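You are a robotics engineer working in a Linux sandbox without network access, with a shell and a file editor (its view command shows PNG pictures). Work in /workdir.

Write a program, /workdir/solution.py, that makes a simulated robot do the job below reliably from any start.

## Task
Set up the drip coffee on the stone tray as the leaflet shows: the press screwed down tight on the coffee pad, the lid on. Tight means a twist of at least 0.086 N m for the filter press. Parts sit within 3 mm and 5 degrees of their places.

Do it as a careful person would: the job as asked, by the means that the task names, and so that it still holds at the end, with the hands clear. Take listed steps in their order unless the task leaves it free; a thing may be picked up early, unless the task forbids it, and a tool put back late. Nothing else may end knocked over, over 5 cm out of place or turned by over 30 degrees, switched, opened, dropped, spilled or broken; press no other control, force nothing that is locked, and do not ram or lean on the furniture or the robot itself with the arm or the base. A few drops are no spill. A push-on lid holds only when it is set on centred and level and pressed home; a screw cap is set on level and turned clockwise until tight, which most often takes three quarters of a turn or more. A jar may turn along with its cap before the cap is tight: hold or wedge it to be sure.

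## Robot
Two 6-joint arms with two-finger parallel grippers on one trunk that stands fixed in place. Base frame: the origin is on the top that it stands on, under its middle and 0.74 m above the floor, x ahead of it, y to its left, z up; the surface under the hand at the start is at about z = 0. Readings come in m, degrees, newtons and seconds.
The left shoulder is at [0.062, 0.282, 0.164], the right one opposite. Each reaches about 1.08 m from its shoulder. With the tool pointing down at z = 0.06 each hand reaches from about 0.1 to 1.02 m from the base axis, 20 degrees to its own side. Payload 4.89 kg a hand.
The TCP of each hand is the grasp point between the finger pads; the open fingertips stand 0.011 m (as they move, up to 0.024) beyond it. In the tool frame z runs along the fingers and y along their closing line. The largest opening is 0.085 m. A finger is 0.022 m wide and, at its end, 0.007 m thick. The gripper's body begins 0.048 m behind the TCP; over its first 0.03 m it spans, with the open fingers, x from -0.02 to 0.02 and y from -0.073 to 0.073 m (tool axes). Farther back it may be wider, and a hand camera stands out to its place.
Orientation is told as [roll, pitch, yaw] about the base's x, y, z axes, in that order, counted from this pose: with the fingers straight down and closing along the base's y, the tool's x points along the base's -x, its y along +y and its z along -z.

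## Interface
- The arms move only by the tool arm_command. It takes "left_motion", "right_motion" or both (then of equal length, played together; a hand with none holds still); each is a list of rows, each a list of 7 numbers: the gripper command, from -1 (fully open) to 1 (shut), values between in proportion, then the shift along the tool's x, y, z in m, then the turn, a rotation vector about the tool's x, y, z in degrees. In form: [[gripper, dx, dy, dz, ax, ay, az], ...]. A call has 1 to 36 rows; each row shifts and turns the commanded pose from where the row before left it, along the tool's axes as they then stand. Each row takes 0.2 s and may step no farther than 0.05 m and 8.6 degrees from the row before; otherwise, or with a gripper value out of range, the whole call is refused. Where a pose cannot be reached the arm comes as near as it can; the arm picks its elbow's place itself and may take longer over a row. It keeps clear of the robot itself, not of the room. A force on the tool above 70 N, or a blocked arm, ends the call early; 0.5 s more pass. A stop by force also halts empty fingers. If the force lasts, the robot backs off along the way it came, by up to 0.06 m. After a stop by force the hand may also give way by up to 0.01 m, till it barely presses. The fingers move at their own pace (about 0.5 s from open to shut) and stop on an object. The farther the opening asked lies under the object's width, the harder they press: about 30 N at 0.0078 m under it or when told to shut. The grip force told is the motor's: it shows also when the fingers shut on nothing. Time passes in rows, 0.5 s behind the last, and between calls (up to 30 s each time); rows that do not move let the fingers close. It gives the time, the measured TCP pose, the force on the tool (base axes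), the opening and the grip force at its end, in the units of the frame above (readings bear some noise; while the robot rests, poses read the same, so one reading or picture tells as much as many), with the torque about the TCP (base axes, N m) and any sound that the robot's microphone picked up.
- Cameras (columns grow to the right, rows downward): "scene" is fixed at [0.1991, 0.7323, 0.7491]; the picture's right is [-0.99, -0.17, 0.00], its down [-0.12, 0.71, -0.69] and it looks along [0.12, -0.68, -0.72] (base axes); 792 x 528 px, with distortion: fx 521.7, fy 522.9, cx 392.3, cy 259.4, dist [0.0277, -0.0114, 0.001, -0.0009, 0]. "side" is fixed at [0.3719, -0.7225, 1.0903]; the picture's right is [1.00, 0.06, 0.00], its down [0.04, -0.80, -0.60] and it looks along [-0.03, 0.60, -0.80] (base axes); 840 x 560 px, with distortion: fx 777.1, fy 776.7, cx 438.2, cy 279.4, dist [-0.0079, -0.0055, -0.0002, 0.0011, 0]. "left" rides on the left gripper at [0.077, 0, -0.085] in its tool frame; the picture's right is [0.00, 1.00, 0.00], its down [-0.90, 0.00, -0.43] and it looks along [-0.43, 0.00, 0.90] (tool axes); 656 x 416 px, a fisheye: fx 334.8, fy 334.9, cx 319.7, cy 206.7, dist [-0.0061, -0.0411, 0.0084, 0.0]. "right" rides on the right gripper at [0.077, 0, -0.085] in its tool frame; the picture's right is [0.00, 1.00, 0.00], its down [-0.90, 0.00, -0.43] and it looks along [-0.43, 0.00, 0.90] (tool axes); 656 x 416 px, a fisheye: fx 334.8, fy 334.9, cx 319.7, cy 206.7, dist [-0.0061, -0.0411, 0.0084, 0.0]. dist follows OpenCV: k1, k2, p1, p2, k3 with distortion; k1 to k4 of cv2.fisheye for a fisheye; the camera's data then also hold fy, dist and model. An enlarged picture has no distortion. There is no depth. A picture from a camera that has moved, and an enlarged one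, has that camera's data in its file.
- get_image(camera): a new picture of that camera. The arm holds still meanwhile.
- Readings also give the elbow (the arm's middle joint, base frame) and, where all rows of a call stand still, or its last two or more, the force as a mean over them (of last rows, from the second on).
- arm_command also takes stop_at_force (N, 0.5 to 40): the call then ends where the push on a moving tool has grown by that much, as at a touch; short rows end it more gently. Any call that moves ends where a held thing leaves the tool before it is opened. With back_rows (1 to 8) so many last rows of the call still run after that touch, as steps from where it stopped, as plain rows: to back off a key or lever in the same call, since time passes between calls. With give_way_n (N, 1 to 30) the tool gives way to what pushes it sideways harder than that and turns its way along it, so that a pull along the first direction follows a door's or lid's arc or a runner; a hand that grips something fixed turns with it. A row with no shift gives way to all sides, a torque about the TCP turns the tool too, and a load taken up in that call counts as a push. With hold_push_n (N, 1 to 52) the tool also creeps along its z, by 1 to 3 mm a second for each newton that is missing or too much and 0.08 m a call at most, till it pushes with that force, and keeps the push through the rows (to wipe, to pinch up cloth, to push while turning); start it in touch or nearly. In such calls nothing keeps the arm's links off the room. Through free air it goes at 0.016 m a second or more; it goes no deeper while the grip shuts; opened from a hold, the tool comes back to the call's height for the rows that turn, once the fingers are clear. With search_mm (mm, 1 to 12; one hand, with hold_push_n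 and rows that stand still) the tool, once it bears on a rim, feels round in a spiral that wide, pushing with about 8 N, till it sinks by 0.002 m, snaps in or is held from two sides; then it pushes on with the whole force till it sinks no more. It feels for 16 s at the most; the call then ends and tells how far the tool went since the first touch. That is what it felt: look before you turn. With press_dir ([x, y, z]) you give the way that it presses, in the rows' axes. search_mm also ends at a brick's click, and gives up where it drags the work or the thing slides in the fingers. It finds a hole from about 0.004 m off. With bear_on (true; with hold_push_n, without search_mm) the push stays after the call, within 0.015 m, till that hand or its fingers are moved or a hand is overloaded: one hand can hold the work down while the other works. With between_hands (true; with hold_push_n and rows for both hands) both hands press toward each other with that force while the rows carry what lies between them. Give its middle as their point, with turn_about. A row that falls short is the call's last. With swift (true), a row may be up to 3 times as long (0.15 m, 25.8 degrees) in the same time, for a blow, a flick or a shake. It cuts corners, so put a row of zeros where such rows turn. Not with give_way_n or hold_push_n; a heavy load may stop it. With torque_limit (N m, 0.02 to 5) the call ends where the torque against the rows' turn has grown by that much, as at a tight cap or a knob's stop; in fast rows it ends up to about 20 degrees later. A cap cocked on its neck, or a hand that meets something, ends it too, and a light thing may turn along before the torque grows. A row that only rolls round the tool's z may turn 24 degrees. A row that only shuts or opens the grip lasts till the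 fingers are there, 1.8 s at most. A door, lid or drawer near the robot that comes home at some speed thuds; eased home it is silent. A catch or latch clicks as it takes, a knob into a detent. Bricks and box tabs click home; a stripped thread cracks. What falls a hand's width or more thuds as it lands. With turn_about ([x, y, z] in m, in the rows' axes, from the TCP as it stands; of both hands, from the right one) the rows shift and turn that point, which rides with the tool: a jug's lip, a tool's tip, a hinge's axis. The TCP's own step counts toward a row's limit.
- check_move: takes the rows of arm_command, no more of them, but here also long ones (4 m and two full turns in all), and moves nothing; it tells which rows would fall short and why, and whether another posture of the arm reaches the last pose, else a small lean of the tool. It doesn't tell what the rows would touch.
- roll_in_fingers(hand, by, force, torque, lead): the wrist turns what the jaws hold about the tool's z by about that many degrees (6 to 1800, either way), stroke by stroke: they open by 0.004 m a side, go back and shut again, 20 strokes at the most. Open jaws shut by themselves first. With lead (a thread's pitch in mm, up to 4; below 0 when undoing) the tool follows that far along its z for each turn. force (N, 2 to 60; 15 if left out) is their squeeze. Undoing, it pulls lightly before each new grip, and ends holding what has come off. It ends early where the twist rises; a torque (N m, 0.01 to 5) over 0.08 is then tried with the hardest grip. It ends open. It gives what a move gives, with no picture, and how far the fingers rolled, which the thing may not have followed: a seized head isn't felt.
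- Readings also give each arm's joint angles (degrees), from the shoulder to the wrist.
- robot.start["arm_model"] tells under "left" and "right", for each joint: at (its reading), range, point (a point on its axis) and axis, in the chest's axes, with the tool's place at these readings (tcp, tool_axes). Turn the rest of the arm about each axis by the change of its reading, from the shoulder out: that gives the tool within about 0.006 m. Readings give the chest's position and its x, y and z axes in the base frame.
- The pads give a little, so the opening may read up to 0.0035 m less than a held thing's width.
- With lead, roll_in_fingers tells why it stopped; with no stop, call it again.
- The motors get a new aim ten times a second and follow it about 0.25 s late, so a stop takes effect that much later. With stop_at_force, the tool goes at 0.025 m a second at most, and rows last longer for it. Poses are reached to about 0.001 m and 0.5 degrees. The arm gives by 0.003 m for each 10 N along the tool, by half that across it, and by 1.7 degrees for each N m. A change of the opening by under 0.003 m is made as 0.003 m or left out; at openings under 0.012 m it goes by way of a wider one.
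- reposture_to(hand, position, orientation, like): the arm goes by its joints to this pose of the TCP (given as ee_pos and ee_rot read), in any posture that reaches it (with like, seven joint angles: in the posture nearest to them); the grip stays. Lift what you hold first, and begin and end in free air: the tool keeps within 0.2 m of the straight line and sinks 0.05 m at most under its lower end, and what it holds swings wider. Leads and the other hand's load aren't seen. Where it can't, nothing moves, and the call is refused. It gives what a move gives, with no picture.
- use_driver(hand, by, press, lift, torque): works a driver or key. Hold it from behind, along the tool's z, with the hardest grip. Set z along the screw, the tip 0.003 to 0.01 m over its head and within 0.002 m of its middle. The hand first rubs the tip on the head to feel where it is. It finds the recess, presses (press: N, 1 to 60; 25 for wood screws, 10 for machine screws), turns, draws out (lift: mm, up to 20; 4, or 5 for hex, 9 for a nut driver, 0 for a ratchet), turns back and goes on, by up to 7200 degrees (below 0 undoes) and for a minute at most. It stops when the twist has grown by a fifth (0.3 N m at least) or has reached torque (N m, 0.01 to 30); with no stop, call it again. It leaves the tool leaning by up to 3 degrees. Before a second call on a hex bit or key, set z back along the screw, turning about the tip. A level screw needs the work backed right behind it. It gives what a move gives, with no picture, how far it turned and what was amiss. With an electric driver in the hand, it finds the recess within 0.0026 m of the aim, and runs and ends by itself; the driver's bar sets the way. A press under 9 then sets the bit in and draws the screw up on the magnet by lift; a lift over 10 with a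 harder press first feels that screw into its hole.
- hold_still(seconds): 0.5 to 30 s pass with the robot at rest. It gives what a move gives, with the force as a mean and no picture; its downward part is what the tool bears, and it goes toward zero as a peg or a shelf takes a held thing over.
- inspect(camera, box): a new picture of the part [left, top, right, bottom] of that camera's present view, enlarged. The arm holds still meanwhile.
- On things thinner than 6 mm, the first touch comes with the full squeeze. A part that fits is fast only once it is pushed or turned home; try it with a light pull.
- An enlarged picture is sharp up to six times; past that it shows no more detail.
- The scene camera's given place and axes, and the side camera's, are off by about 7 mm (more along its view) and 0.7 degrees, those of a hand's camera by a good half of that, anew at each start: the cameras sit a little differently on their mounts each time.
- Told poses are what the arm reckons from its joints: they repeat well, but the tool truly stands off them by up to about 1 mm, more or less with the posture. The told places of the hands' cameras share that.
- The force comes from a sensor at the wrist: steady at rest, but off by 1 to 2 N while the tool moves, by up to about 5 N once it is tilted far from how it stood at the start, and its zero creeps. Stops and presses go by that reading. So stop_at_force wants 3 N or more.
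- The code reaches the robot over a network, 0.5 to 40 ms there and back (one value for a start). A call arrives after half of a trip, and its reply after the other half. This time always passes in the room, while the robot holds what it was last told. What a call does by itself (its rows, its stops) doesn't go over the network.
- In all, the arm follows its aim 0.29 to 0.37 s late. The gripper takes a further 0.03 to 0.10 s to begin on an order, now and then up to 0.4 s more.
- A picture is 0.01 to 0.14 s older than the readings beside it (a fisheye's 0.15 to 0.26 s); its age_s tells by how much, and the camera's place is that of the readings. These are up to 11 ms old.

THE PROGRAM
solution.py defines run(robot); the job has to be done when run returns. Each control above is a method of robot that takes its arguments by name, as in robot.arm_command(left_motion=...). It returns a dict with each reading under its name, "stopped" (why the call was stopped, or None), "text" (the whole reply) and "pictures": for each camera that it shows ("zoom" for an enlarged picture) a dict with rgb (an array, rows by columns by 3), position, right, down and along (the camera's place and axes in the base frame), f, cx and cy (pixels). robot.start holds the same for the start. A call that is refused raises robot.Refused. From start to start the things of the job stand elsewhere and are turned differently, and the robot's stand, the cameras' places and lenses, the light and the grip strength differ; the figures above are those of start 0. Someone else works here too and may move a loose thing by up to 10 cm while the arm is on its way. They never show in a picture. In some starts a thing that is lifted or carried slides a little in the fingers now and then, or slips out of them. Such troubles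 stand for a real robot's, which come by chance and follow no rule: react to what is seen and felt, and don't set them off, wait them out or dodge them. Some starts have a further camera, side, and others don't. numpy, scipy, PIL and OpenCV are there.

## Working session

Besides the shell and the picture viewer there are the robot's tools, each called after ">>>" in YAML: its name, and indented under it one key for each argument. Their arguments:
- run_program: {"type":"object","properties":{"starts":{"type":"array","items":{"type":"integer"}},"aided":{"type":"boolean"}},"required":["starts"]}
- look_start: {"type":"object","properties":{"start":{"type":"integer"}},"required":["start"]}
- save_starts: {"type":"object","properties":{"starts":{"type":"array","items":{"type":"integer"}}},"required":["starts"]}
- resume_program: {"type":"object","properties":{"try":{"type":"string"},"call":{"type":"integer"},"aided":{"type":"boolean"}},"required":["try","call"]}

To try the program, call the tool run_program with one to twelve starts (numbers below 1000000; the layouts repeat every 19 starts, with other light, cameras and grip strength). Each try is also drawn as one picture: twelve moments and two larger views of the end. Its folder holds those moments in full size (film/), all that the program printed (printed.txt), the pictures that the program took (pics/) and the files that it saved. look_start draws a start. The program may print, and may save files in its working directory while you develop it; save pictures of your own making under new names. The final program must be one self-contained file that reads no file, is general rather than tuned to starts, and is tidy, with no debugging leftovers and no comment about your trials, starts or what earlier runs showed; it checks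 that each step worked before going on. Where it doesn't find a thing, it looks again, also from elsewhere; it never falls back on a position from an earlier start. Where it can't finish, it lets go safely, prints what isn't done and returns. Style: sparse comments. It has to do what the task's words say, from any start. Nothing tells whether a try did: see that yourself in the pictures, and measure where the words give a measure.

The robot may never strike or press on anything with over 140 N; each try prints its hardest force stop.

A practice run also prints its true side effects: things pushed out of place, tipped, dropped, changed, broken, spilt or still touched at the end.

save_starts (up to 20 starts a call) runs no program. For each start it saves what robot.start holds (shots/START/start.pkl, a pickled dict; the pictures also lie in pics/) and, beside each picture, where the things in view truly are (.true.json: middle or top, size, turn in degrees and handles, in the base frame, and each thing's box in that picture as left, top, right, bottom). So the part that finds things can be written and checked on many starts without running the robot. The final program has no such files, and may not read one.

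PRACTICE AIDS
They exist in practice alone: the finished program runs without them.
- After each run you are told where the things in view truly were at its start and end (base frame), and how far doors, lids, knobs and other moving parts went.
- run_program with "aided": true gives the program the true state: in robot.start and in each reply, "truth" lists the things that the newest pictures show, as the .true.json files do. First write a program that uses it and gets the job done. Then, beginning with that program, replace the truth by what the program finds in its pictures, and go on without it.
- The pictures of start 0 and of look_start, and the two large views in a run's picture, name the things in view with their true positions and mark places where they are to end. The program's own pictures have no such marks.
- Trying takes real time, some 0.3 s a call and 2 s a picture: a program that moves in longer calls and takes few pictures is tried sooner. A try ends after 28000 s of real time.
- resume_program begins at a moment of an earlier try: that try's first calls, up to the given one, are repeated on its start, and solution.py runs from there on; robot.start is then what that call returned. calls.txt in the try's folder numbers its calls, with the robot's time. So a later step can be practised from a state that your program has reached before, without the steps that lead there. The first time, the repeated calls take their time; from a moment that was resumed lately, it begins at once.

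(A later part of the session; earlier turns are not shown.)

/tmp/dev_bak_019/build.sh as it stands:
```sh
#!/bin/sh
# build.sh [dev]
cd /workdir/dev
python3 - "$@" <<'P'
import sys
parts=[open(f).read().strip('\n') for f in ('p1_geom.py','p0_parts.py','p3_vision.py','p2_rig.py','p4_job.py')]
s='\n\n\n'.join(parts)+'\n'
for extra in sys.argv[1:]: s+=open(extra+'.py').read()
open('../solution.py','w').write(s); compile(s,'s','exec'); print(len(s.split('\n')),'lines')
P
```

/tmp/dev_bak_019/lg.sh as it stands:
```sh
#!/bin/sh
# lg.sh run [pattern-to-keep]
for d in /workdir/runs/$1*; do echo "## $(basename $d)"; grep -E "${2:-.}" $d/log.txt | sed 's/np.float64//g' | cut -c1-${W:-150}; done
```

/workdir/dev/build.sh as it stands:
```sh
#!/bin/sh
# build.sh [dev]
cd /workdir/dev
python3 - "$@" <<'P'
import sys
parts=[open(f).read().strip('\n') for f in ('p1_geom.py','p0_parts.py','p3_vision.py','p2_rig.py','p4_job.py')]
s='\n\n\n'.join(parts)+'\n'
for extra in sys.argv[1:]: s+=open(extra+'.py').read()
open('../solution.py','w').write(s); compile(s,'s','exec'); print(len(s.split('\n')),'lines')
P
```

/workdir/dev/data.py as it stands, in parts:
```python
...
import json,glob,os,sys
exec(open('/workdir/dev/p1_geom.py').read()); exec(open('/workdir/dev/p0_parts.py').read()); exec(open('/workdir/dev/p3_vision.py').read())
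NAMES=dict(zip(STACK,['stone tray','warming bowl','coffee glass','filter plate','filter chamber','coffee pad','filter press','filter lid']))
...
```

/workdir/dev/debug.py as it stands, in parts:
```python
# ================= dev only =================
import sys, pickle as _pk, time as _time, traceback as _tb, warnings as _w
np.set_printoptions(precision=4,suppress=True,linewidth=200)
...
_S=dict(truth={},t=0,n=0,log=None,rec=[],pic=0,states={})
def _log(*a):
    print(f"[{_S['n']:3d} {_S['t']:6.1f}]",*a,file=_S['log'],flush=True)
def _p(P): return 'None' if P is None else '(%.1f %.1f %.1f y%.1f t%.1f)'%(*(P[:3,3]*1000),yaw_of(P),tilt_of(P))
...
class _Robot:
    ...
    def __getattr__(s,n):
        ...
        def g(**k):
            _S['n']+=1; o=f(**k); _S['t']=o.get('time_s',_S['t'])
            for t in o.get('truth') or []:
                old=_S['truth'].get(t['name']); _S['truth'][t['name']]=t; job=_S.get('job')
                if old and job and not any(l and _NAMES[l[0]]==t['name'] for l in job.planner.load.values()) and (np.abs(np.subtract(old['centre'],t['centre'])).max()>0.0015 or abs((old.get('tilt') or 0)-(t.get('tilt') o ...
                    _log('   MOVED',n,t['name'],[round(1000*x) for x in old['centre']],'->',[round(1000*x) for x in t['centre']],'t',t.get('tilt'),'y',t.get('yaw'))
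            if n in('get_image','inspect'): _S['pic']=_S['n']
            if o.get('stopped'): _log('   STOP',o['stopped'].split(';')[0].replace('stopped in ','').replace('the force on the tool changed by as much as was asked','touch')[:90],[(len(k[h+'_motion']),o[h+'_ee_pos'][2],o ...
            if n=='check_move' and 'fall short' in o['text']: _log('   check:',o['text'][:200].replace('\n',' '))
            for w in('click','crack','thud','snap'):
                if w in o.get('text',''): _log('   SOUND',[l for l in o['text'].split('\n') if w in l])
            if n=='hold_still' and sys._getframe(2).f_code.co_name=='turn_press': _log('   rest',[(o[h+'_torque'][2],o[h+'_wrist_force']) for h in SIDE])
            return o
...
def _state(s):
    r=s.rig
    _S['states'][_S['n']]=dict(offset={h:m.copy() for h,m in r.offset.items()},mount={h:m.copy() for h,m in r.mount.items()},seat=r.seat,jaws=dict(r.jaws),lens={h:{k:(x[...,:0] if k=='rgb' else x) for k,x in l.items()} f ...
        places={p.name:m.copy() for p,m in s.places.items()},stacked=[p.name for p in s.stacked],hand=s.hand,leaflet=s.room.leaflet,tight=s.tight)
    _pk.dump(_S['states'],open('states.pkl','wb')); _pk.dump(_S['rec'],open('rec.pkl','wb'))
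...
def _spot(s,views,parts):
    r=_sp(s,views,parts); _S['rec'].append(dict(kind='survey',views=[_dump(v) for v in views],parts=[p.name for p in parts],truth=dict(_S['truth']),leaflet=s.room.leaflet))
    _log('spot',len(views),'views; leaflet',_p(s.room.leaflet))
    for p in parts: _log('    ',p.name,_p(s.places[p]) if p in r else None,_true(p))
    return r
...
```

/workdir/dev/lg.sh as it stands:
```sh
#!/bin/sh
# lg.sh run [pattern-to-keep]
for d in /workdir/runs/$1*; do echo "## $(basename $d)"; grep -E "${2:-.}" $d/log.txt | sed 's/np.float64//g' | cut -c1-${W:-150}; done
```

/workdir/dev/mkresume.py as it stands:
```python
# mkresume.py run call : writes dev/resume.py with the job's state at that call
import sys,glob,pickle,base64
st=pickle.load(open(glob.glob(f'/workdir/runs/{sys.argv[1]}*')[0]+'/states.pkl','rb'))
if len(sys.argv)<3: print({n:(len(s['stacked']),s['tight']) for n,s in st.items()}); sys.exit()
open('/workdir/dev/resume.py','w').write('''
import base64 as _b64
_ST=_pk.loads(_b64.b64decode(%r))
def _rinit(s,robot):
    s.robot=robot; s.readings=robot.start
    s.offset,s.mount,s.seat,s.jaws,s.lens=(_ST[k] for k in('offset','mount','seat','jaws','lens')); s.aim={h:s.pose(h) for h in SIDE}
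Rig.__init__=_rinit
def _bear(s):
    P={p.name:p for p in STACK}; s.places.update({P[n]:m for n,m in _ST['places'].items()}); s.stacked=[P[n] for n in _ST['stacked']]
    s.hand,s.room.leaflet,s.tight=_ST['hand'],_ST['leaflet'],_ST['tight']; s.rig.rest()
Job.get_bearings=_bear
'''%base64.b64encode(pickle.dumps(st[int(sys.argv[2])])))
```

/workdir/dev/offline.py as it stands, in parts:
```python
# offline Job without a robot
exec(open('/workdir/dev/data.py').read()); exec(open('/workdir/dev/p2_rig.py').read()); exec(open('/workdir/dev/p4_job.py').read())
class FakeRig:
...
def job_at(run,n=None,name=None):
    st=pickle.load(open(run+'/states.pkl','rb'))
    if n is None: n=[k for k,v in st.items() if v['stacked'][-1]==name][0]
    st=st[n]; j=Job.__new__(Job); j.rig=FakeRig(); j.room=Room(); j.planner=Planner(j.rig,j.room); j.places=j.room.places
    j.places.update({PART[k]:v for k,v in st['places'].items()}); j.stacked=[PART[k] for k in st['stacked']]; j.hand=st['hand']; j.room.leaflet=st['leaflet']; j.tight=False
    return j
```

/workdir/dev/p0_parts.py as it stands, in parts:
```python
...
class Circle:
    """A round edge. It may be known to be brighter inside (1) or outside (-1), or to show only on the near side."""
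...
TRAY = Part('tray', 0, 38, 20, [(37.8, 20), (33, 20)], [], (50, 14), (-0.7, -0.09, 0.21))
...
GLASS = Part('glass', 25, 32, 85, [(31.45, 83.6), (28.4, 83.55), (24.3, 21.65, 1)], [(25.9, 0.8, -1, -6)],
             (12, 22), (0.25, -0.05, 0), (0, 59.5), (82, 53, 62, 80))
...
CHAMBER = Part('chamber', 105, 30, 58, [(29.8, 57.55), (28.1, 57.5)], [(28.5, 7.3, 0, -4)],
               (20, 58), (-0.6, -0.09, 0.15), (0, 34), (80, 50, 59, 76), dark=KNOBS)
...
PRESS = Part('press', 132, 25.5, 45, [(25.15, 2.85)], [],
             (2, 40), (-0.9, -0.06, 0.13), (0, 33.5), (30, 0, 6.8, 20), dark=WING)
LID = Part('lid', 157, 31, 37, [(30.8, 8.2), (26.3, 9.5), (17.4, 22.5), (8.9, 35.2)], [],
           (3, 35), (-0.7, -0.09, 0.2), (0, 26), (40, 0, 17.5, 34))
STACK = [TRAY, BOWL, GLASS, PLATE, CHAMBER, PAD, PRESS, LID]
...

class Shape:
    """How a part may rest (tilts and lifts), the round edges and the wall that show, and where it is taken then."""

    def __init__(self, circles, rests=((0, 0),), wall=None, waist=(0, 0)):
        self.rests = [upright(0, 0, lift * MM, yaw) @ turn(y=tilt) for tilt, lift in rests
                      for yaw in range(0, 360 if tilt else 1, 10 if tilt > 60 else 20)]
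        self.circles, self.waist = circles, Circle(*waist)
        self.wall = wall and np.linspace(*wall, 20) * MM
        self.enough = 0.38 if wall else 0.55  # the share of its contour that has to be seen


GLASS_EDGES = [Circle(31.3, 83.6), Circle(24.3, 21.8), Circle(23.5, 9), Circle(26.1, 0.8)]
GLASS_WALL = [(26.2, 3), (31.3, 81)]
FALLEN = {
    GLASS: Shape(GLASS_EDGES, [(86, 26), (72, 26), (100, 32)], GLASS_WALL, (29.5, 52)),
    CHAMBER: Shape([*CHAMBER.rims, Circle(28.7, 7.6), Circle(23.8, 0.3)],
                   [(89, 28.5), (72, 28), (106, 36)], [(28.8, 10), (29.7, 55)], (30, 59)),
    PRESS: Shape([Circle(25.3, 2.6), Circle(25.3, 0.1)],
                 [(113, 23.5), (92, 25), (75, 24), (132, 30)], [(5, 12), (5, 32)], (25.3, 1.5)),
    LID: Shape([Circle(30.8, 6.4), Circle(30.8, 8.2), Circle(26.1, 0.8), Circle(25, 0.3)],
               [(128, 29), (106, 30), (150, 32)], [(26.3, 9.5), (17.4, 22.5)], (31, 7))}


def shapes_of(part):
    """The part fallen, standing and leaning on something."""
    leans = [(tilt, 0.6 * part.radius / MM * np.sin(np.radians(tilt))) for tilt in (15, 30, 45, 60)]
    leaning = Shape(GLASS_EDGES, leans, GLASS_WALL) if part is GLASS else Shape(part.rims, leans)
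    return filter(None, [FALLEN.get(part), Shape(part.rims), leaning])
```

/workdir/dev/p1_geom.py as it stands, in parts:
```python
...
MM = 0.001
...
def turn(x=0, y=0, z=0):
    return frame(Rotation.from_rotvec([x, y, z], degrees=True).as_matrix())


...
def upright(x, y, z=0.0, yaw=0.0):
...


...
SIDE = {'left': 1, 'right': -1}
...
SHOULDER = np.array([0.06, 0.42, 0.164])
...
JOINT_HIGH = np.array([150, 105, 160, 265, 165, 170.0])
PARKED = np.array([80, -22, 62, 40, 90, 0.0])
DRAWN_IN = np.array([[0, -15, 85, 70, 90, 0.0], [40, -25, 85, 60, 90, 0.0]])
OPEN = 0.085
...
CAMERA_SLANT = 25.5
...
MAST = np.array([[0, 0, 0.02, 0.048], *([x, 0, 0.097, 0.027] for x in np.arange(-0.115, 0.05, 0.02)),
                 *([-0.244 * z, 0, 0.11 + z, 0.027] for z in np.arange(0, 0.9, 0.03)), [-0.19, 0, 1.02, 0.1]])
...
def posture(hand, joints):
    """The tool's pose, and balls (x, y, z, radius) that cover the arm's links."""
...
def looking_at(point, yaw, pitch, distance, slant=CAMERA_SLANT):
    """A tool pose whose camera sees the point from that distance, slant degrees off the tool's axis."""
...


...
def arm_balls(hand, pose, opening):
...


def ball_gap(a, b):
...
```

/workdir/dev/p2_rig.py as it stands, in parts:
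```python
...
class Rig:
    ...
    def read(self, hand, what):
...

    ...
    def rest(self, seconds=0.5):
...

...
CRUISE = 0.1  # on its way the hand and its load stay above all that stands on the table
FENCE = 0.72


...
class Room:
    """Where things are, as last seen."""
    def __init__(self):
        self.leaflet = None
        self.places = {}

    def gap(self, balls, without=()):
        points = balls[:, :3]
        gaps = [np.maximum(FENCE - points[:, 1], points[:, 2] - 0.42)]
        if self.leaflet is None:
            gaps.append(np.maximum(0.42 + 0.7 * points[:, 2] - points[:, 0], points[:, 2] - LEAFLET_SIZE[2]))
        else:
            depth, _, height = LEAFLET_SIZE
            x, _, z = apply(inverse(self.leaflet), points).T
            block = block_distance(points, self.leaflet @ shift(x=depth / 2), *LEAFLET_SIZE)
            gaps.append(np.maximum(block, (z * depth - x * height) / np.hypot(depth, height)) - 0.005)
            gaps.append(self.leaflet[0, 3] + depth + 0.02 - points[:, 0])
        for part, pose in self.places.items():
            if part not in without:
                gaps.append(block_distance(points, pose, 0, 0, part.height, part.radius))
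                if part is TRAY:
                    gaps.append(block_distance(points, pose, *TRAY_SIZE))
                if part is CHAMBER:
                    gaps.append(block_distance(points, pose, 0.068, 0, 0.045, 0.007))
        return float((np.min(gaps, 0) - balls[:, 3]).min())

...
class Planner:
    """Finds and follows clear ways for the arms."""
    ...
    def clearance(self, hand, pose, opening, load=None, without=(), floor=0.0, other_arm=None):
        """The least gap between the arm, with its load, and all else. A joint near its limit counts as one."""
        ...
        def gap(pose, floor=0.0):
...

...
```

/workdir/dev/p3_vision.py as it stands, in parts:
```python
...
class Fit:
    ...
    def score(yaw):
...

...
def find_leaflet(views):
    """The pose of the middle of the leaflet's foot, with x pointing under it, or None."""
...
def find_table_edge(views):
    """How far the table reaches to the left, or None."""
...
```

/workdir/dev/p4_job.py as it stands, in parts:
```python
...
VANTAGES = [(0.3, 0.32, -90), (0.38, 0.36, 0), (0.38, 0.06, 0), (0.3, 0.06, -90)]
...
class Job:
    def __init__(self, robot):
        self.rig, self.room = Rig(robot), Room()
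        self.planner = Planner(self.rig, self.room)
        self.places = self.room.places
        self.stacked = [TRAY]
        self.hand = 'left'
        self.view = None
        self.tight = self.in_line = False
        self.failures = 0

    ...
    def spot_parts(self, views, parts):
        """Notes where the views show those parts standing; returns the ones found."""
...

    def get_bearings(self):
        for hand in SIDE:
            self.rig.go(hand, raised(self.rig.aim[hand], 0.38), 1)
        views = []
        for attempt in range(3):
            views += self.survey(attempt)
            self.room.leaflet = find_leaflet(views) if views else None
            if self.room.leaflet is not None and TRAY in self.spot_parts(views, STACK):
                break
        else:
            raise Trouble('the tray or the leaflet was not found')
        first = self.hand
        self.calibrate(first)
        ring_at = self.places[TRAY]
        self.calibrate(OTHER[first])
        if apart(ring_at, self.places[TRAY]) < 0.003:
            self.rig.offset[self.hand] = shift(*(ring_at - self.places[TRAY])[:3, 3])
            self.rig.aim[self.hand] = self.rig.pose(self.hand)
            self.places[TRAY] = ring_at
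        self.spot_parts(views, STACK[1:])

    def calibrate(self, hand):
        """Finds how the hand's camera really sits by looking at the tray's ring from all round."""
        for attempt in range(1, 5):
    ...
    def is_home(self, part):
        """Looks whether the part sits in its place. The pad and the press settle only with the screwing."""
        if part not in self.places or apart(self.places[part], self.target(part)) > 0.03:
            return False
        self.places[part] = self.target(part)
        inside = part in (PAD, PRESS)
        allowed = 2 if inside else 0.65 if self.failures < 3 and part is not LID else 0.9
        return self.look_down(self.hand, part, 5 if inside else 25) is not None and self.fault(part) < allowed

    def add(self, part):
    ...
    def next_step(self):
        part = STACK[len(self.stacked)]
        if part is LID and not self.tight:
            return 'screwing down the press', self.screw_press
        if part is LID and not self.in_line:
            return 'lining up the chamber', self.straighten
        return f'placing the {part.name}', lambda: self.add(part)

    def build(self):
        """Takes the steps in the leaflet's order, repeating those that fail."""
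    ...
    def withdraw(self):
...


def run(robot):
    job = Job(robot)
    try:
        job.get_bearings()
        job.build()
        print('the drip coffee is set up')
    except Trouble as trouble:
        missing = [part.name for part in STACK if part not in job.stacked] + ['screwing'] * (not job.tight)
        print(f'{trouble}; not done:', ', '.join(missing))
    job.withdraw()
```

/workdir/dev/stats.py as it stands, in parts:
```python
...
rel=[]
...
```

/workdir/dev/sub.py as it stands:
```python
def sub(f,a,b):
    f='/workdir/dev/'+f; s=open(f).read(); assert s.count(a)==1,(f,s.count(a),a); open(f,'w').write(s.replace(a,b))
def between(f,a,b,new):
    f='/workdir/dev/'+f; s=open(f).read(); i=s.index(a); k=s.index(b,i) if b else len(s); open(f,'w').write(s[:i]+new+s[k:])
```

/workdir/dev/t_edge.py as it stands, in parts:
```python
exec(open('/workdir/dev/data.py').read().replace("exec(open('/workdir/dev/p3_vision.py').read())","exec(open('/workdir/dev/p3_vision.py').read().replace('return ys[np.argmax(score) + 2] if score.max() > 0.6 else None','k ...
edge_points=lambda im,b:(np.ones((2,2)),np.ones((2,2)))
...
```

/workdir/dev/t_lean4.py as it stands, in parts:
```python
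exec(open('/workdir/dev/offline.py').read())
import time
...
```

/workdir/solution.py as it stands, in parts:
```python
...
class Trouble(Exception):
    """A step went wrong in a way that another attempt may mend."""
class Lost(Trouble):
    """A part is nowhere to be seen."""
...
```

```bash
cd /workdir; cat > /tmp/e.py <<'E'
exec(open('/workdir/dev/sub.py').read())
sub('p3_vision.py','return ys[np.argmax(score) + 2] if score.max() > 0.6 else None','return ys[np.argmax(score > 0.6 * score.max()) + 3] if score.max() > 0.6 else None')
sub('p2_rig.py','''FENCE = 0.72
''','''FENCE_GAP, FENCE_TOP = 0.025, 0.41  # a fence runs along the table's left edge
''')
sub('p2_rig.py','''        self.leaflet = None
        self.places = {}
''','''        self.table_edge = SHOULDER[1] + 0.09
        self.leaflet = None
        self.places = {}
''')
sub('p2_rig.py','''        gaps = [np.maximum(FENCE - points[:, 1], points[:, 2] - 0.42)]
''','''        gaps = [np.hypot(*np.maximum([self.table_edge + FENCE_GAP - points[:, 1], points[:, 2] - FENCE_TOP], 0))]
''')
sub('p4_job.py','''            self.room.leaflet = find_leaflet(views) if views else None
            if self.room.leaflet is not None and TRAY in self.spot_parts(views, STACK):
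                break
''','''            if views:
                self.room.table_edge = find_table_edge(views) or self.room.table_edge
                self.room.leaflet = find_leaflet(views)
            if self.room.leaflet is not None and TRAY in self.spot_parts(views, STACK):
                break
''')
sub('p1_geom.py','PARKED = np.array([80, -22, 62, 40, 90, 0.0])','PARKED = np.array([80, -11, 42, 31, 90, 0.0])')
sub('p0_parts.py','''    leaning = Shape(GLASS_EDGES, leans, GLASS_WALL) if part is GLASS else Shape(part.rims, leans)
''','''    leaning = Shape(edges=0)
''')
between('p0_parts.py','class Shape:',None,'''class Shape:
    """How a part may rest (tilts and lifts), the round edges and the wall that show, and where it is taken then."""

    def __init__(self, rests, circles, wall=None, waist=(0, 0)):
        self.rests = [upright(0, 0, lift * MM, yaw) @ turn(y=tilt) for tilt, lift in rests
                      for yaw in range(0, 360 if tilt else 1, 10 if tilt > 60 else 20)]
        self.circles, self.waist = circles, Circle(*waist)
        self.wall = wall and np.linspace(*wall, 20) * MM
        self.enough = 0.38 if wall else 0.55  # the share of its contour that has to be seen


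FROM_ASIDE = {
    GLASS: ([Circle(31.3, 83.6), Circle(24.3, 21.8), Circle(23.5, 9), Circle(26.1, 0.8)], [(26.2, 3), (31.3, 81)]),
    PRESS: ([Circle(25.3, 2.6), Circle(25.3, 0.1)], [(5, 12), (5, 32)])}
FALLEN = {
    GLASS: Shape([(86, 26), (72, 26), (100, 32)], *FROM_ASIDE[GLASS], (29.5, 52)),
    PRESS: Shape([(113, 23.5), (92, 25), (75, 24), (132, 30)], *FROM_ASIDE[PRESS], (25.3, 1.5)),
    CHAMBER: Shape([(89, 28.5), (72, 28), (106, 36)], [*CHAMBER.rims, Circle(28.7, 7.6), Circle(23.8, 0.3)],
                   [(28.8, 10), (29.7, 55)], (30, 59)),
    LID: Shape([(128, 29), (106, 30), (150, 32)], [Circle(30.8, 6.4), Circle(30.8, 8.2), Circle(26.1, 0.8),
                                                   Circle(25, 0.3)], [(26.3, 9.5), (17.4, 22.5)], (31, 7))}


def shapes_of(part):
    """The part fallen, standing and leaning on something."""
    leans = [(tilt, 0.6 * part.radius / MM * np.sin(np.radians(tilt))) for tilt in (15, 30, 45, 60)]
    leaning = Shape(leans, *FROM_ASIDE.get(part, [part.rims]))
    return filter(None, [FALLEN.get(part), Shape([(0, 0)], part.rims), leaning])
''')
sub('p4_job.py','0.65 if self.failures < 3','0.65 if self.failures < 5')
sub('debug.py',"""            for w in('click','crack','thud','snap'):""","""            for l in o.get('text','').split('\\n'):
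                if n!='check_move' and l and not _re.match(r'(time_s|left_|right_|chest|stops so|stopped in|(left|right) joints allow|heard)',l):
                    key=_re.sub(r'[-0-9.]+','#',l)[:40]
                    if 'lean' in l or 'touch' in l: print('TEXT',_S['n'],l)
                    if key not in _S.setdefault('keys',set()) or 'lean' in l: _S['keys'].add(key); _log('   TEXT',n,l[:200])
            for w in('click','crack','thud','snap'):""")
sub('debug.py','import sys, pickle as _pk,','import sys, re as _re, pickle as _pk,')
sub('debug.py',"leaflet=s.room.leaflet,tight=s.tight)","leaflet=s.room.leaflet,tight=s.tight,edge=s.room.table_edge)")
sub('debug.py',"'views; leaflet',_p(s.room.leaflet))","'views; leaflet',_p(s.room.leaflet),'edge %.3f'%s.room.table_edge)")
sub('mkresume.py',"s.rig.rest()","s.room.table_edge=_ST.get('edge',0.7); s.rig.rest()")
sub('offline.py',"j.tight=False","j.tight=False; j.failures=0; j.room.table_edge=st.get('edge',0.7)")
sub('t_edge.py',"'return ys[np.argmax(score) + 2] if score.max() > 0.6 else None','k=np.argmax(score); return ys[k+2]","'return ys[np.argmax(score > 0.6 * score.max()) + 3] if score.max() > 0.6 else None','k=np.argmax(score>0.6*score.max()); return ys[k+3]")
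E
python3 /tmp/e.py; python3 dev/t_edge.py | sed 's/([^)]*)//g' | tr '\n' ';'; python3 - <<'E'
exec(open('/workdir/dev/offline.py').read())
room=Room(); rig=FakeRig(); pl=Planner(rig,room)
print()
for h in SIDE:
    P=posture(h,PARKED)[0]; print(h,P[:3,3],'clear',pl.clearance(h,P,OPEN),'room',room.gap(arm_balls(h,P,OPEN)),'mast',ball_gap(arm_balls(h,P,OPEN),MAST))
for dx,dy,turned in [(0, 0, 0), (-0.09, 0.07, 25), (0.04, -0.08, -30)]:
  for h in SIDE:
    s=SIDE[h]; print(h,[round(pl.clearance(h,looking_at((x+dx,0.05+s*(y+dy),0),s*(yaw+turned),CAMERA_SLANT,0.45),OPEN),3) for x,y,yaw in VANTAGES])
E
```

```text
0 0.720 0.730;1 0.675 0.670;2 0.760 0.770;3 0.680 0.670;4 0.625 0.620;5 0.710 0.715;6 0.765 0.765;7 0.825 0.825 0.825 0.825;8 0.730 0.720 0.720;9 0.725 0.725 0.725;10 0.830 0.820 0.825;11 0.830 0.820;12 0.730 0.725;13 0.820 0.815;14 0.720 0.725 0.725;15 0.620 0.625;16 0.530 0.530 0.520;17 0.830 0.830;18 0.815 0.835;
left [-0.0331  0.1794  0.6752] clear 0.03154501730860099 room 0.03154501730860099 mast 0.10426550253945985
right [-0.0331 -0.1794  0.6752] clear 0.08999999999998146 room 0.5387034699156847 mast 0.10426550253945985
left [0.073, 0.047, 0.154, 0.138]
right [np.float64(0.159), 0.188, np.float64(0.176), np.float64(0.18)]
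left [0.089, -0.023, 0.127, 0.114]
right [np.float64(0.143), 0.148, np.float64(0.186), 0.19]
left [0.07, 0.147, np.float64(0.142), 0.125]
right [np.float64(0.15), 0.164, np.float64(0.082), np.float64(0.159)]
```

```bash
cd /workdir; dev/build.sh debug
```

```text
1780 lines
```

>>> run_program:
  starts: [263,262,251,248,250,252,254,245]
  aided: true

```text
start 263: the program ran to its end; ended at 667 s after 462 calls; force stops 0; side effects: none; picture: runs/031_start263/film.png
truly, at the start (base frame, m): stone tray middle [0.355, -0.123, 0.01], turned -11.0 degrees; warming bowl middle [0.138, 0.233, 0.025], turned 10.0 degrees; coffee glass middle [0.114, -0.119, 0.043], turned -60.0 degrees; filter plate middle [0.164, 0.038, 0.009], turned 104.0 degrees; filter chamber middle [0.208, -0.325, 0.029], turned 73.0 degrees; coffee pad middle [0.422, -0.268, 0.007], turned 116.0 degrees; filter lid middle [0.419, -0.398, 0.019], turned 176.0 degrees; filter press middle [0.298, -0.382, 0.023], turned 66.0 degrees; leaflet middle [0.619, -0.17, 0.133], turned -92.0 degrees
truly, at the end (base frame, m): stone tray middle [0.355, -0.123, 0.01], turned -11.0 degrees; warming bowl middle [0.356, -0.123, 0.039], turned -40.0 degrees; coffee glass middle [0.357, -0.123, 0.068], turned -89.0 degrees; filter plate middle [0.355, -0.123, 0.112], turned 71.0 degrees; filter chamber middle [0.355, -0.123, 0.134], turned 169.0 degrees; coffee pad middle [0.356, -0.123, 0.122], turned 124.0 degrees; filter lid middle [0.355, -0.123, 0.175], turned -134.0 degrees; filter press middle [0.355, -0.123, 0.152], turned 86.0 degrees
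the drip coffee is set up

start 262: the program ran to its end; ended at 758 s after 527 calls; force stops 0; side effects: none; picture: runs/031_start262/film.png
truly, at the start (base frame, m): stone tray middle [0.365, 0.006, 0.01], turned -173.0 degrees; warming bowl middle [0.356, 0.24, 0.025], turned -82.0 degrees; coffee glass middle [0.324, -0.198, 0.043], turned 42.0 degrees; filter plate middle [0.138, 0.248, 0.009], turned -25.0 degrees; filter chamber middle [0.163, -0.134, 0.029], turned 99.0 degrees; coffee pad middle [0.267, 0.133, 0.007], turned -1.0 degrees; filter lid middle [0.485, -0.242, 0.019], turned -96.0 degrees; filter press middle [0.139, 0.008, 0.023], turned 164.0 degrees; leaflet middle [0.634, 0.04, 0.133], turned -87.0 degrees
truly, at the end (base frame, m): stone tray middle [0.365, 0.006, 0.01], turned -173.0 degrees; warming bowl middle [0.365, 0.006, 0.039], turned -95.0 degrees; coffee glass middle [0.366, 0.007, 0.068], turned 49.0 degrees; filter plate middle [0.365, 0.007, 0.112], turned -58.0 degrees; filter chamber middle [0.365, 0.006, 0.134], turned -172.0 degrees; coffee pad middle [0.365, 0.007, 0.122], turned -22.0 degrees; filter lid middle [0.365, 0.007, 0.175], turned -87.0 degrees; filter press middle [0.365, 0.006, 0.152], turned -153.0 degrees
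the part slipped out of the right hand
the part slipped out of the right hand
the drip coffee is set up

start 251: the program ran to its end; ended at 777 s after 522 calls; force stops 0; side effects: none; picture: runs/031_start251/film.png
truly, at the start (base frame, m): stone tray middle [0.216, 0.09, 0.01], turned 96.0 degrees; warming bowl middle [0.442, 0.228, 0.025], turned -80.0 degrees; coffee glass middle [0.25, -0.195, 0.043], turned -110.0 degrees; filter plate middle [0.289, 0.357, 0.009], turned -92.0 degrees; filter chamber middle [0.475, -0.357, 0.029], turned -6.0 degrees; coffee pad middle [0.379, -0.142, 0.007], turned -75.0 degrees; filter lid middle [0.174, -0.312, 0.019], turned 131.0 degrees; filter press middle [0.068, -0.121, 0.023], turned 147.0 degrees; leaflet middle [0.635, -0.019, 0.133], turned -85.0 degrees
truly, at the end (base frame, m): stone tray middle [0.216, 0.09, 0.01], turned 96.0 degrees; warming bowl middle [0.217, 0.091, 0.039], turned -121.0 degrees; coffee glass middle [0.217, 0.091, 0.068], turned -94.0 degrees; filter plate middle [0.216, 0.091, 0.112], turned -168.0 degrees; filter chamber middle [0.216, 0.091, 0.134], turned 96.0 degrees; coffee pad middle [0.216, 0.092, 0.122], turned -49.0 degrees; filter lid middle [0.215, 0.091, 0.175], turned 148.0 degrees; filter press middle [0.216, 0.091, 0.152], turned 124.0 degrees
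the plate is not between the fingers
the part slipped out of the left hand
the part slipped out of the left hand
the drip coffee is set up

start 248: the program ran to its end; ended at 654 s after 459 calls; force stops 0; side effects: none; picture: runs/031_start248/film.png
truly, at the start (base frame, m): stone tray middle [0.285, 0.03, 0.01], turned -90.0 degrees; warming bowl middle [0.332, 0.283, 0.025], turned 47.0 degrees; coffee glass middle [0.328, -0.161, 0.043], turned -36.0 degrees; filter plate middle [0.056, 0.171, 0.009], turned 104.0 degrees; filter chamber middle [0.232, -0.304, 0.029], turned -9.0 degrees; coffee pad middle [0.172, 0.186, 0.007], turned 52.0 degrees; filter lid middle [0.14, 0.029, 0.019], turned -135.0 degrees; filter press middle [0.405, 0.013, 0.023], turned 90.0 degrees; leaflet middle [0.589, 0.066, 0.133], turned -88.0 degrees
truly, at the end (base frame, m): stone tray middle [0.285, 0.03, 0.01], turned -90.0 degrees; warming bowl middle [0.286, 0.031, 0.039], turned 17.0 degrees; coffee glass middle [0.284, 0.031, 0.068], turned -27.0 degrees; filter plate middle [0.284, 0.03, 0.112], turned 94.0 degrees; filter chamber middle [0.284, 0.029, 0.134], turned 91.0 degrees; coffee pad middle [0.285, 0.03, 0.122], turned 47.0 degrees; filter lid middle [0.284, 0.03, 0.175], turned -145.0 degrees; filter press middle [0.284, 0.029, 0.152], turned 115.0 degrees
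the drip coffee is set up

start 250: the program ran to its end; ended at 606 s after 421 calls; force stops 0; side effects: none; picture: runs/031_start250/film.png
truly, at the start (base frame, m): stone tray middle [0.335, 0.016, 0.01], turned -78.0 degrees; warming bowl middle [0.354, 0.246, 0.025], turned -109.0 degrees; coffee glass middle [0.143, -0.063, 0.043], turned -176.0 degrees; filter plate middle [0.441, 0.407, 0.009], turned -102.0 degrees; filter chamber middle [0.269, -0.229, 0.029], turned -110.0 degrees; coffee pad middle [0.481, -0.066, 0.007], turned -73.0 degrees; filter lid middle [0.466, -0.147, 0.019], turned 83.0 degrees; filter press middle [0.193, 0.058, 0.023], turned 46.0 degrees; leaflet middle [0.635, 0.014, 0.133], turned -92.0 degrees
truly, at the end (base frame, m): stone tray middle [0.335, 0.016, 0.01], turned -78.0 degrees; warming bowl middle [0.335, 0.016, 0.039], turned -129.0 degrees; coffee glass middle [0.336, 0.016, 0.068], turned -151.0 degrees; filter plate middle [0.336, 0.016, 0.112], turned -161.0 degrees; filter chamber middle [0.336, 0.016, 0.134], turned -78.0 degrees; coffee pad middle [0.336, 0.016, 0.122], turned -70.0 degrees; filter lid middle [0.337, 0.016, 0.175], turned 82.0 degrees; filter press middle [0.336, 0.016, 0.152], turned 61.0 degrees
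the drip coffee is set up

start 252: the program ran to its end; ended at 576 s after 402 calls; force stops 0; side effects: none; picture: runs/031_start252/film.png
truly, at the start (base frame, m): stone tray middle [0.079, 0.156, 0.01], turned -8.0 degrees; warming bowl middle [0.262, 0.298, 0.025], turned -100.0 degrees; coffee glass middle [0.104, -0.001, 0.043], turned 94.0 degrees; filter plate middle [0.264, 0.086, 0.009], turned 154.0 degrees; filter chamber middle [0.066, -0.138, 0.029], turned -20.0 degrees; coffee pad middle [0.369, -0.025, 0.007], turned 39.0 degrees; filter lid middle [0.223, -0.19, 0.019], turned 72.0 degrees; filter press middle [0.192, -0.031, 0.023], turned -75.0 degrees; leaflet middle [0.542, 0.111, 0.133], turned -93.0 degrees
truly, at the end (base frame, m): stone tray middle [0.079, 0.156, 0.01], turned -8.0 degrees; warming bowl middle [0.079, 0.156, 0.039], turned -147.0 degrees; coffee glass middle [0.079, 0.156, 0.068], turned 106.0 degrees; filter plate middle [0.077, 0.157, 0.112], turned 147.0 degrees; filter chamber middle [0.078, 0.157, 0.134], turned -8.0 degrees; coffee pad middle [0.079, 0.158, 0.122], turned 68.0 degrees; filter lid middle [0.078, 0.156, 0.175], turned 83.0 degrees; filter press middle [0.078, 0.157, 0.152], turned -51.0 degrees
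the drip coffee is set up

start 254: the program ran to its end; ended at 708 s after 472 calls; force stops 0; side effects: none; picture: runs/031_start254/film.png
truly, at the start (base frame, m): stone tray middle [0.263, 0.246, 0.01], turned 164.0 degrees; warming bowl middle [0.446, 0.411, 0.025], turned 180.0 degrees; coffee glass middle [0.214, -0.099, 0.043], turned 104.0 degrees; filter plate middle [0.246, 0.554, 0.009], turned -138.0 degrees; filter chamber middle [0.343, -0.145, 0.029], turned -143.0 degrees; coffee pad middle [0.289, 0.43, 0.007], turned 177.0 degrees; filter lid middle [0.526, -0.076, 0.019], turned 50.0 degrees; filter press middle [0.254, 0.081, 0.023], turned 155.0 degrees; leaflet middle [0.627, 0.271, 0.133], turned -91.0 degrees
truly, at the end (base frame, m): stone tray middle [0.263, 0.246, 0.01], turned 164.0 degrees; warming bowl middle [0.263, 0.247, 0.039], turned 23.0 degrees; coffee glass middle [0.264, 0.246, 0.068], turned 145.0 degrees; filter plate middle [0.264, 0.246, 0.112], turned 168.0 degrees; filter chamber middle [0.263, 0.245, 0.134], turned 164.0 degrees; coffee pad middle [0.263, 0.246, 0.122], turned 177.0 degrees; filter lid middle [0.263, 0.245, 0.175], turned 74.0 degrees; filter press middle [0.263, 0.245, 0.152], turned 163.0 degrees
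the drip coffee is set up

start 245: the program ran to its end; ended at 664 s after 456 calls; force stops 0; side effects: none; picture: runs/031_start245/film.png
truly, at the start (base frame, m): stone tray middle [0.328, 0.123, 0.01], turned -89.0 degrees; warming bowl middle [0.332, 0.363, 0.025], turned 87.0 degrees; coffee glass middle [0.153, 0.183, 0.043], turned -157.0 degrees; filter plate middle [0.245, 0.543, 0.009], turned 46.0 degrees; filter chamber middle [0.356, -0.132, 0.029], turned 146.0 degrees; coffee pad middle [0.173, 0.345, 0.007], turned -156.0 degrees; filter lid middle [0.246, -0.11, 0.019], turned -90.0 degrees; filter press middle [0.472, 0.153, 0.023], turned -28.0 degrees; leaflet middle [0.637, 0.185, 0.133], turned -94.0 degrees
truly, at the end (base frame, m): stone tray middle [0.328, 0.123, 0.01], turned -89.0 degrees; warming bowl middle [0.327, 0.123, 0.039], turned 58.0 degrees; coffee glass middle [0.327, 0.123, 0.068], turned -146.0 degrees; filter plate middle [0.327, 0.123, 0.112], turned -41.0 degrees; filter chamber middle [0.328, 0.123, 0.134], turned 92.0 degrees; coffee pad middle [0.327, 0.123, 0.122], turned -155.0 degrees; filter lid middle [0.327, 0.123, 0.175], turned -89.0 degrees; filter press middle [0.328, 0.123, 0.152], turned -28.0 degrees
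the lid is not between the fingers
the drip coffee is set up
```

```bash
cd /workdir; cat runs/031*/log.txt | grep TEXT | sed 's/^\[[^]]*\]//; s/[-0-9.]\+/#/g' | sort | uniq -c | sort -rn | cut -c1-200 | head -20; W=170 dev/lg.sh 031_start262 'STOP.*left the tool|MOVED|SOUND|examine|TROUBLE|====' | head -40;  W=170 dev/lg.sh 031_start251 'STOP.*left the tool|MOVED|SOUND|examine|TROUBLE|====' | head -40; python3 dev/stats.py 031
```

```text
      8     TEXT inspect # times; it has an f, cx and cy of its own
      8     TEXT get_image taken
## 031_start262
[ 88  127.9] ==== add bowl
[120  174.6] ==== add glass
[152  215.2] ==== add plate
[188  272.1] ==== add chamber
[227  320.3] ==== add pad
[255  355.1]    STOP row 4 (right hand): the held thing left the tool [(13, 0.1951, [-0.2, 0.0, 1.2], 0.0473)]
[255  355.1] set_down TROUBLE the part slipped out of the right hand
[259  361.1] ==== add pad
[263  363.5] ==== add press
[281  387.7]    STOP row 13 (right hand): the held thing left the tool [(15, 0.2508, [0.1, -0.6, 0.5], 0.0)]
[281  387.7] bring TROUBLE the part slipped out of the right hand
[281  387.7] set_down TROUBLE the part slipped out of the right hand
[284  390.8] ==== add press
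[329  456.1] examine press lead (366.4 7.3 131.9 y8.0 t0.0) -> None true(170 -13 0 y-141 t0)
[359  508.5] examine press lead (170.0 -12.0 0.0 y0.0 t0.0) -> (170.0 -11.6 0.1 y134.2 t0.0) true(170 -13 0 y-141 t0)
[395  562.9] ==== screw_press 
[464  672.9] ==== straighten 
[485  704.0]    MOVED arm_command filter chamber [367, 7, 134] -> [365, 6, 134] t 0 y -172.0
[485  704.0]    MOVED arm_command filter press [367, 7, 152] -> [365, 6, 152] t 0 y -153.0
[491  709.9] ==== add lid
## 031_start251
[ 89  131.2] ==== add bowl
[120  177.9] ==== add glass
[152  220.3] ==== add plate
[160  233.2]    MOVED arm_command filter plate [289, 357, 9] -> [321, 429, 9] t 0 y -92.0
[162  234.2] pick_up TROUBLE the plate is not between the fingers
[167  247.7] ==== add plate
[183  274.4] examine plate lead (288.8 357.0 0.3 y0.0 t0.0) -> (320.8 428.6 0.2 y-130.7 t0.0) true(321 429 0 y-92 t0)
[213  321.1] ==== add chamber
[254  381.0] ==== add pad
[281  420.1]    MOVED arm_command coffee pad [217, 92, 164] -> [217, 92, 123] t 0 y -48.0
[286  424.4] ==== add press
[322  470.0] ==== screw_press 
[389  578.0] ==== straighten 
[416  615.9] ==== add lid
[434  640.8]    STOP row 12 (left hand): the held thing left the tool [(21, 0.241, [-0.1, 0.0, 0.5], 0.0)]
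[434  640.8]    SOUND ['heard: thud']
[434  640.8] bring TROUBLE the part slipped out of the left hand
[434  640.8] set_down TROUBLE the part slipped out of the left hand
[438  645.1] ==== add lid
[454  665.3] examine lid lead (255.8 -110.7 0.0 y0.0 t0.0) -> (248.8 -141.1 -0.3 y156.3 t0.0) true(249 -140 0 y130 t0)
[466  686.1]    STOP row 5 (left hand): the held thing left the tool [(5, 0.0701, [-0.2, -0.4, -0.1], 0.0)]
[466  686.1] pick_up TROUBLE the part slipped out of the left hand
[470  697.1] ==== add lid
[487  721.7] examine lid lead (249.4 -141.8 0.0 y0.0 t0.0) -> (230.0 -144.0 -0.4 y113.6 t0.0) true(230 -143 0 y125 t0)
031_start245 1.0 1.0 1.0 0.0 1.0 0.0 1.0 | step 1.0 0.0 0.0 1.0 1.0 0.0 1.0 | tray err [-0.4 -0.2] ch err [-0.6 -0.2] seen off [-0.2 -0. ]
031_start248 1.4 1.4 1.0 1.4 0.0 1.4 1.0 | step 1.4 2.0 1.0 1.0 1.4 0.0 1.0 | tray err [-0.4 -0.7] ch err [-1.4  0.2] seen off [-2.  -0.1]
031_start250 0.0 1.0 1.0 1.0 1.0 1.0 2.0 | step 0.0 1.0 0.0 0.0 0.0 0.0 1.0 | tray err [-0.7 -0.1] ch err [-0.7  0. ] seen off [-0.1  0.2]
031_start251 1.4 1.4 1.0 1.0 2.0 1.0 1.4 | step 1.4 0.0 1.0 0.0 1.0 0.0 1.0 | tray err [ 0.4 -0. ] ch err [-0.2 -0.7] seen off [-0.6  0.3]
031_start252 0.0 0.0 2.2 1.4 2.0 1.4 1.0 | step 0.0 0.0 2.2 1.0 1.4 0.0 1.0 | tray err [-1.7 -0.9] ch err [-2.  -1.2] seen off [-1.3  0.7]
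031_start254 1.0 1.0 1.0 1.0 0.0 1.0 1.0 | step 1.0 1.4 0.0 1.4 1.0 0.0 0.0 | tray err [1.4 0.5] ch err [1.1 0.4] seen off [-0.3 -1.1]
031_start262 0.0 1.4 1.0 0.0 1.0 0.0 1.0 | step 0.0 1.4 1.0 1.0 1.0 0.0 1.0 | tray err [-0.3  1.1] ch err [0.9 0.3] seen off [1.1 0.2]
031_start263 1.0 2.0 0.0 0.0 1.0 0.0 0.0 | step 1.0 1.0 2.0 0.0 1.0 0.0 0.0 | tray err [-0.6 -0.4] ch err [-0.1 -1.2] seen off [ 0.5 -0.8]
[0.6157 0.5718]
```

```bash
cd /workdir; cat > /tmp/e.py <<'E'
exec(open('/workdir/dev/sub.py').read())
sub('p4_job.py','self.tight = self.in_line = False','self.oriented = self.tight = self.in_line = False')
sub('p4_job.py','''        self.spot_parts(views, STACK[1:])

''','''        self.spot_parts(views, STACK[1:])
        self.oriented = True

''')
sub('p4_job.py','''        part = STACK[len(self.stacked)]
        if part is LID and not self.tight:''','''        part = STACK[len(self.stacked)]
        if not self.oriented:
            return 'surveying the table', self.get_bearings
        if part is LID and not self.tight:''')
sub('p4_job.py',"raise Trouble('the tray or the leaflet was not found')","raise Lost('the tray or the leaflet was not found')")
between('p4_job.py','def run(robot):',None,'''def run(robot):
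    job = Job(robot)
    try:
        job.build()
        print('the drip coffee is set up')
    except (Trouble, robot.Refused) as trouble:
        undone = [f'placing the {part.name}' for part in STACK if part not in job.stacked]
        print(f'{trouble}; not done:', ', '.join(undone + ['screwing down the press'] * (not job.tight)))
    finally:
        job.withdraw()
''')
sub('mkresume.py',"s.rig.rest()","s.oriented=True; s.rig.rest()")
E
python3 /tmp/e.py; dev/build.sh; python3 -m pyflakes solution.py 2>&1 | head; awk 'length>120{print FILENAME": "FNR}' solution.py; python3 - <<'E'
import ast,re,collections
s=open('/workdir/solution.py').read(); t=ast.parse(s)
words=collections.Counter(re.findall(r'[A-Za-z_]\w*',re.sub(r'""".*?"""','',s,flags=re.S)))
names=set()
for n in ast.walk(t):
    if isinstance(n,(ast.FunctionDef,ast.ClassDef)): names.add(n.name)
    if isinstance(n,(ast.Import,ast.ImportFrom)): names|={a.asname or a.name for a in n.names}
    if isinstance(n,ast.Name) and isinstance(n.ctx,ast.Store): names.add(n.id)
    if isinstance(n,ast.Attribute) and isinstance(n.ctx,ast.Store): names.add(n.attr)
    if isinstance(n,ast.arg): names.add(n.arg)
print('once:',[n for n in names if words[n]<2])
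F=[n for n in ast.walk(t) if isinstance(n,(ast.FunctionDef,ast.ClassDef))]
print(len(F),'defs',sum(ast.get_docstring(f) is not None for f in F),'docstrings',len(re.findall(r'#',s)),'comments')
print(*[l for l in s.split('\n') if '#' in l and '----' not in l],sep='\n')
E
```

```text
1671 lines
python3.13: No module named pyflakes
once: ['__post_init__']
170 defs 95 docstrings 33 comments
    seat: float  # height of its foot in the finished stack
    rims: list  # the round edges that show from afar
    details: list  # those that show only from close by
    patch: tuple  # radius and height at which its colour is read
    tint: tuple  # brightness, redness and blueness there, against the table's
    pinch: tuple = (0, 0)  # the fingertips' distance from the axis, and their height
    jaws: tuple = (0, 0, 0, 0)  # opening: coming, asked for, holding, letting go
    dark: tuple = ()  # corners of the black pieces that show how it is turned
        self.enough = 0.38 if wall else 0.55  # the share of its contour that has to be seen
    # The second term brings out holes that glare has nearly washed out.
TWIST = 0.02  # the weight of an edge's direction against its place
                # A stop makes both arms' measured poses their commanded ones.
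CRUISE = 0.1  # on its way the hand and its load stay above all that stands on the table
FENCE_GAP, FENCE_TOP = 0.025, 0.41  # a fence runs along the table's left edge
TIGHT, FIRM = 0.12, 0.2  # N m: the least twist that is accepted, and the one aimed at
SCREWED_DOWN = 25.5 * MM  # the press's foot above the chamber's, at most
PLAY = 2.5 * MM  # how far the chamber slides before the glass follows
            # Beyond their play, plate and glass were dragged along: a shrinking circle brings each to the middle.
```

```bash
cd /workdir; cp solution.py dev/sol_v1.py; grep -c "_log\|truth" solution.py
```

```text
0
```

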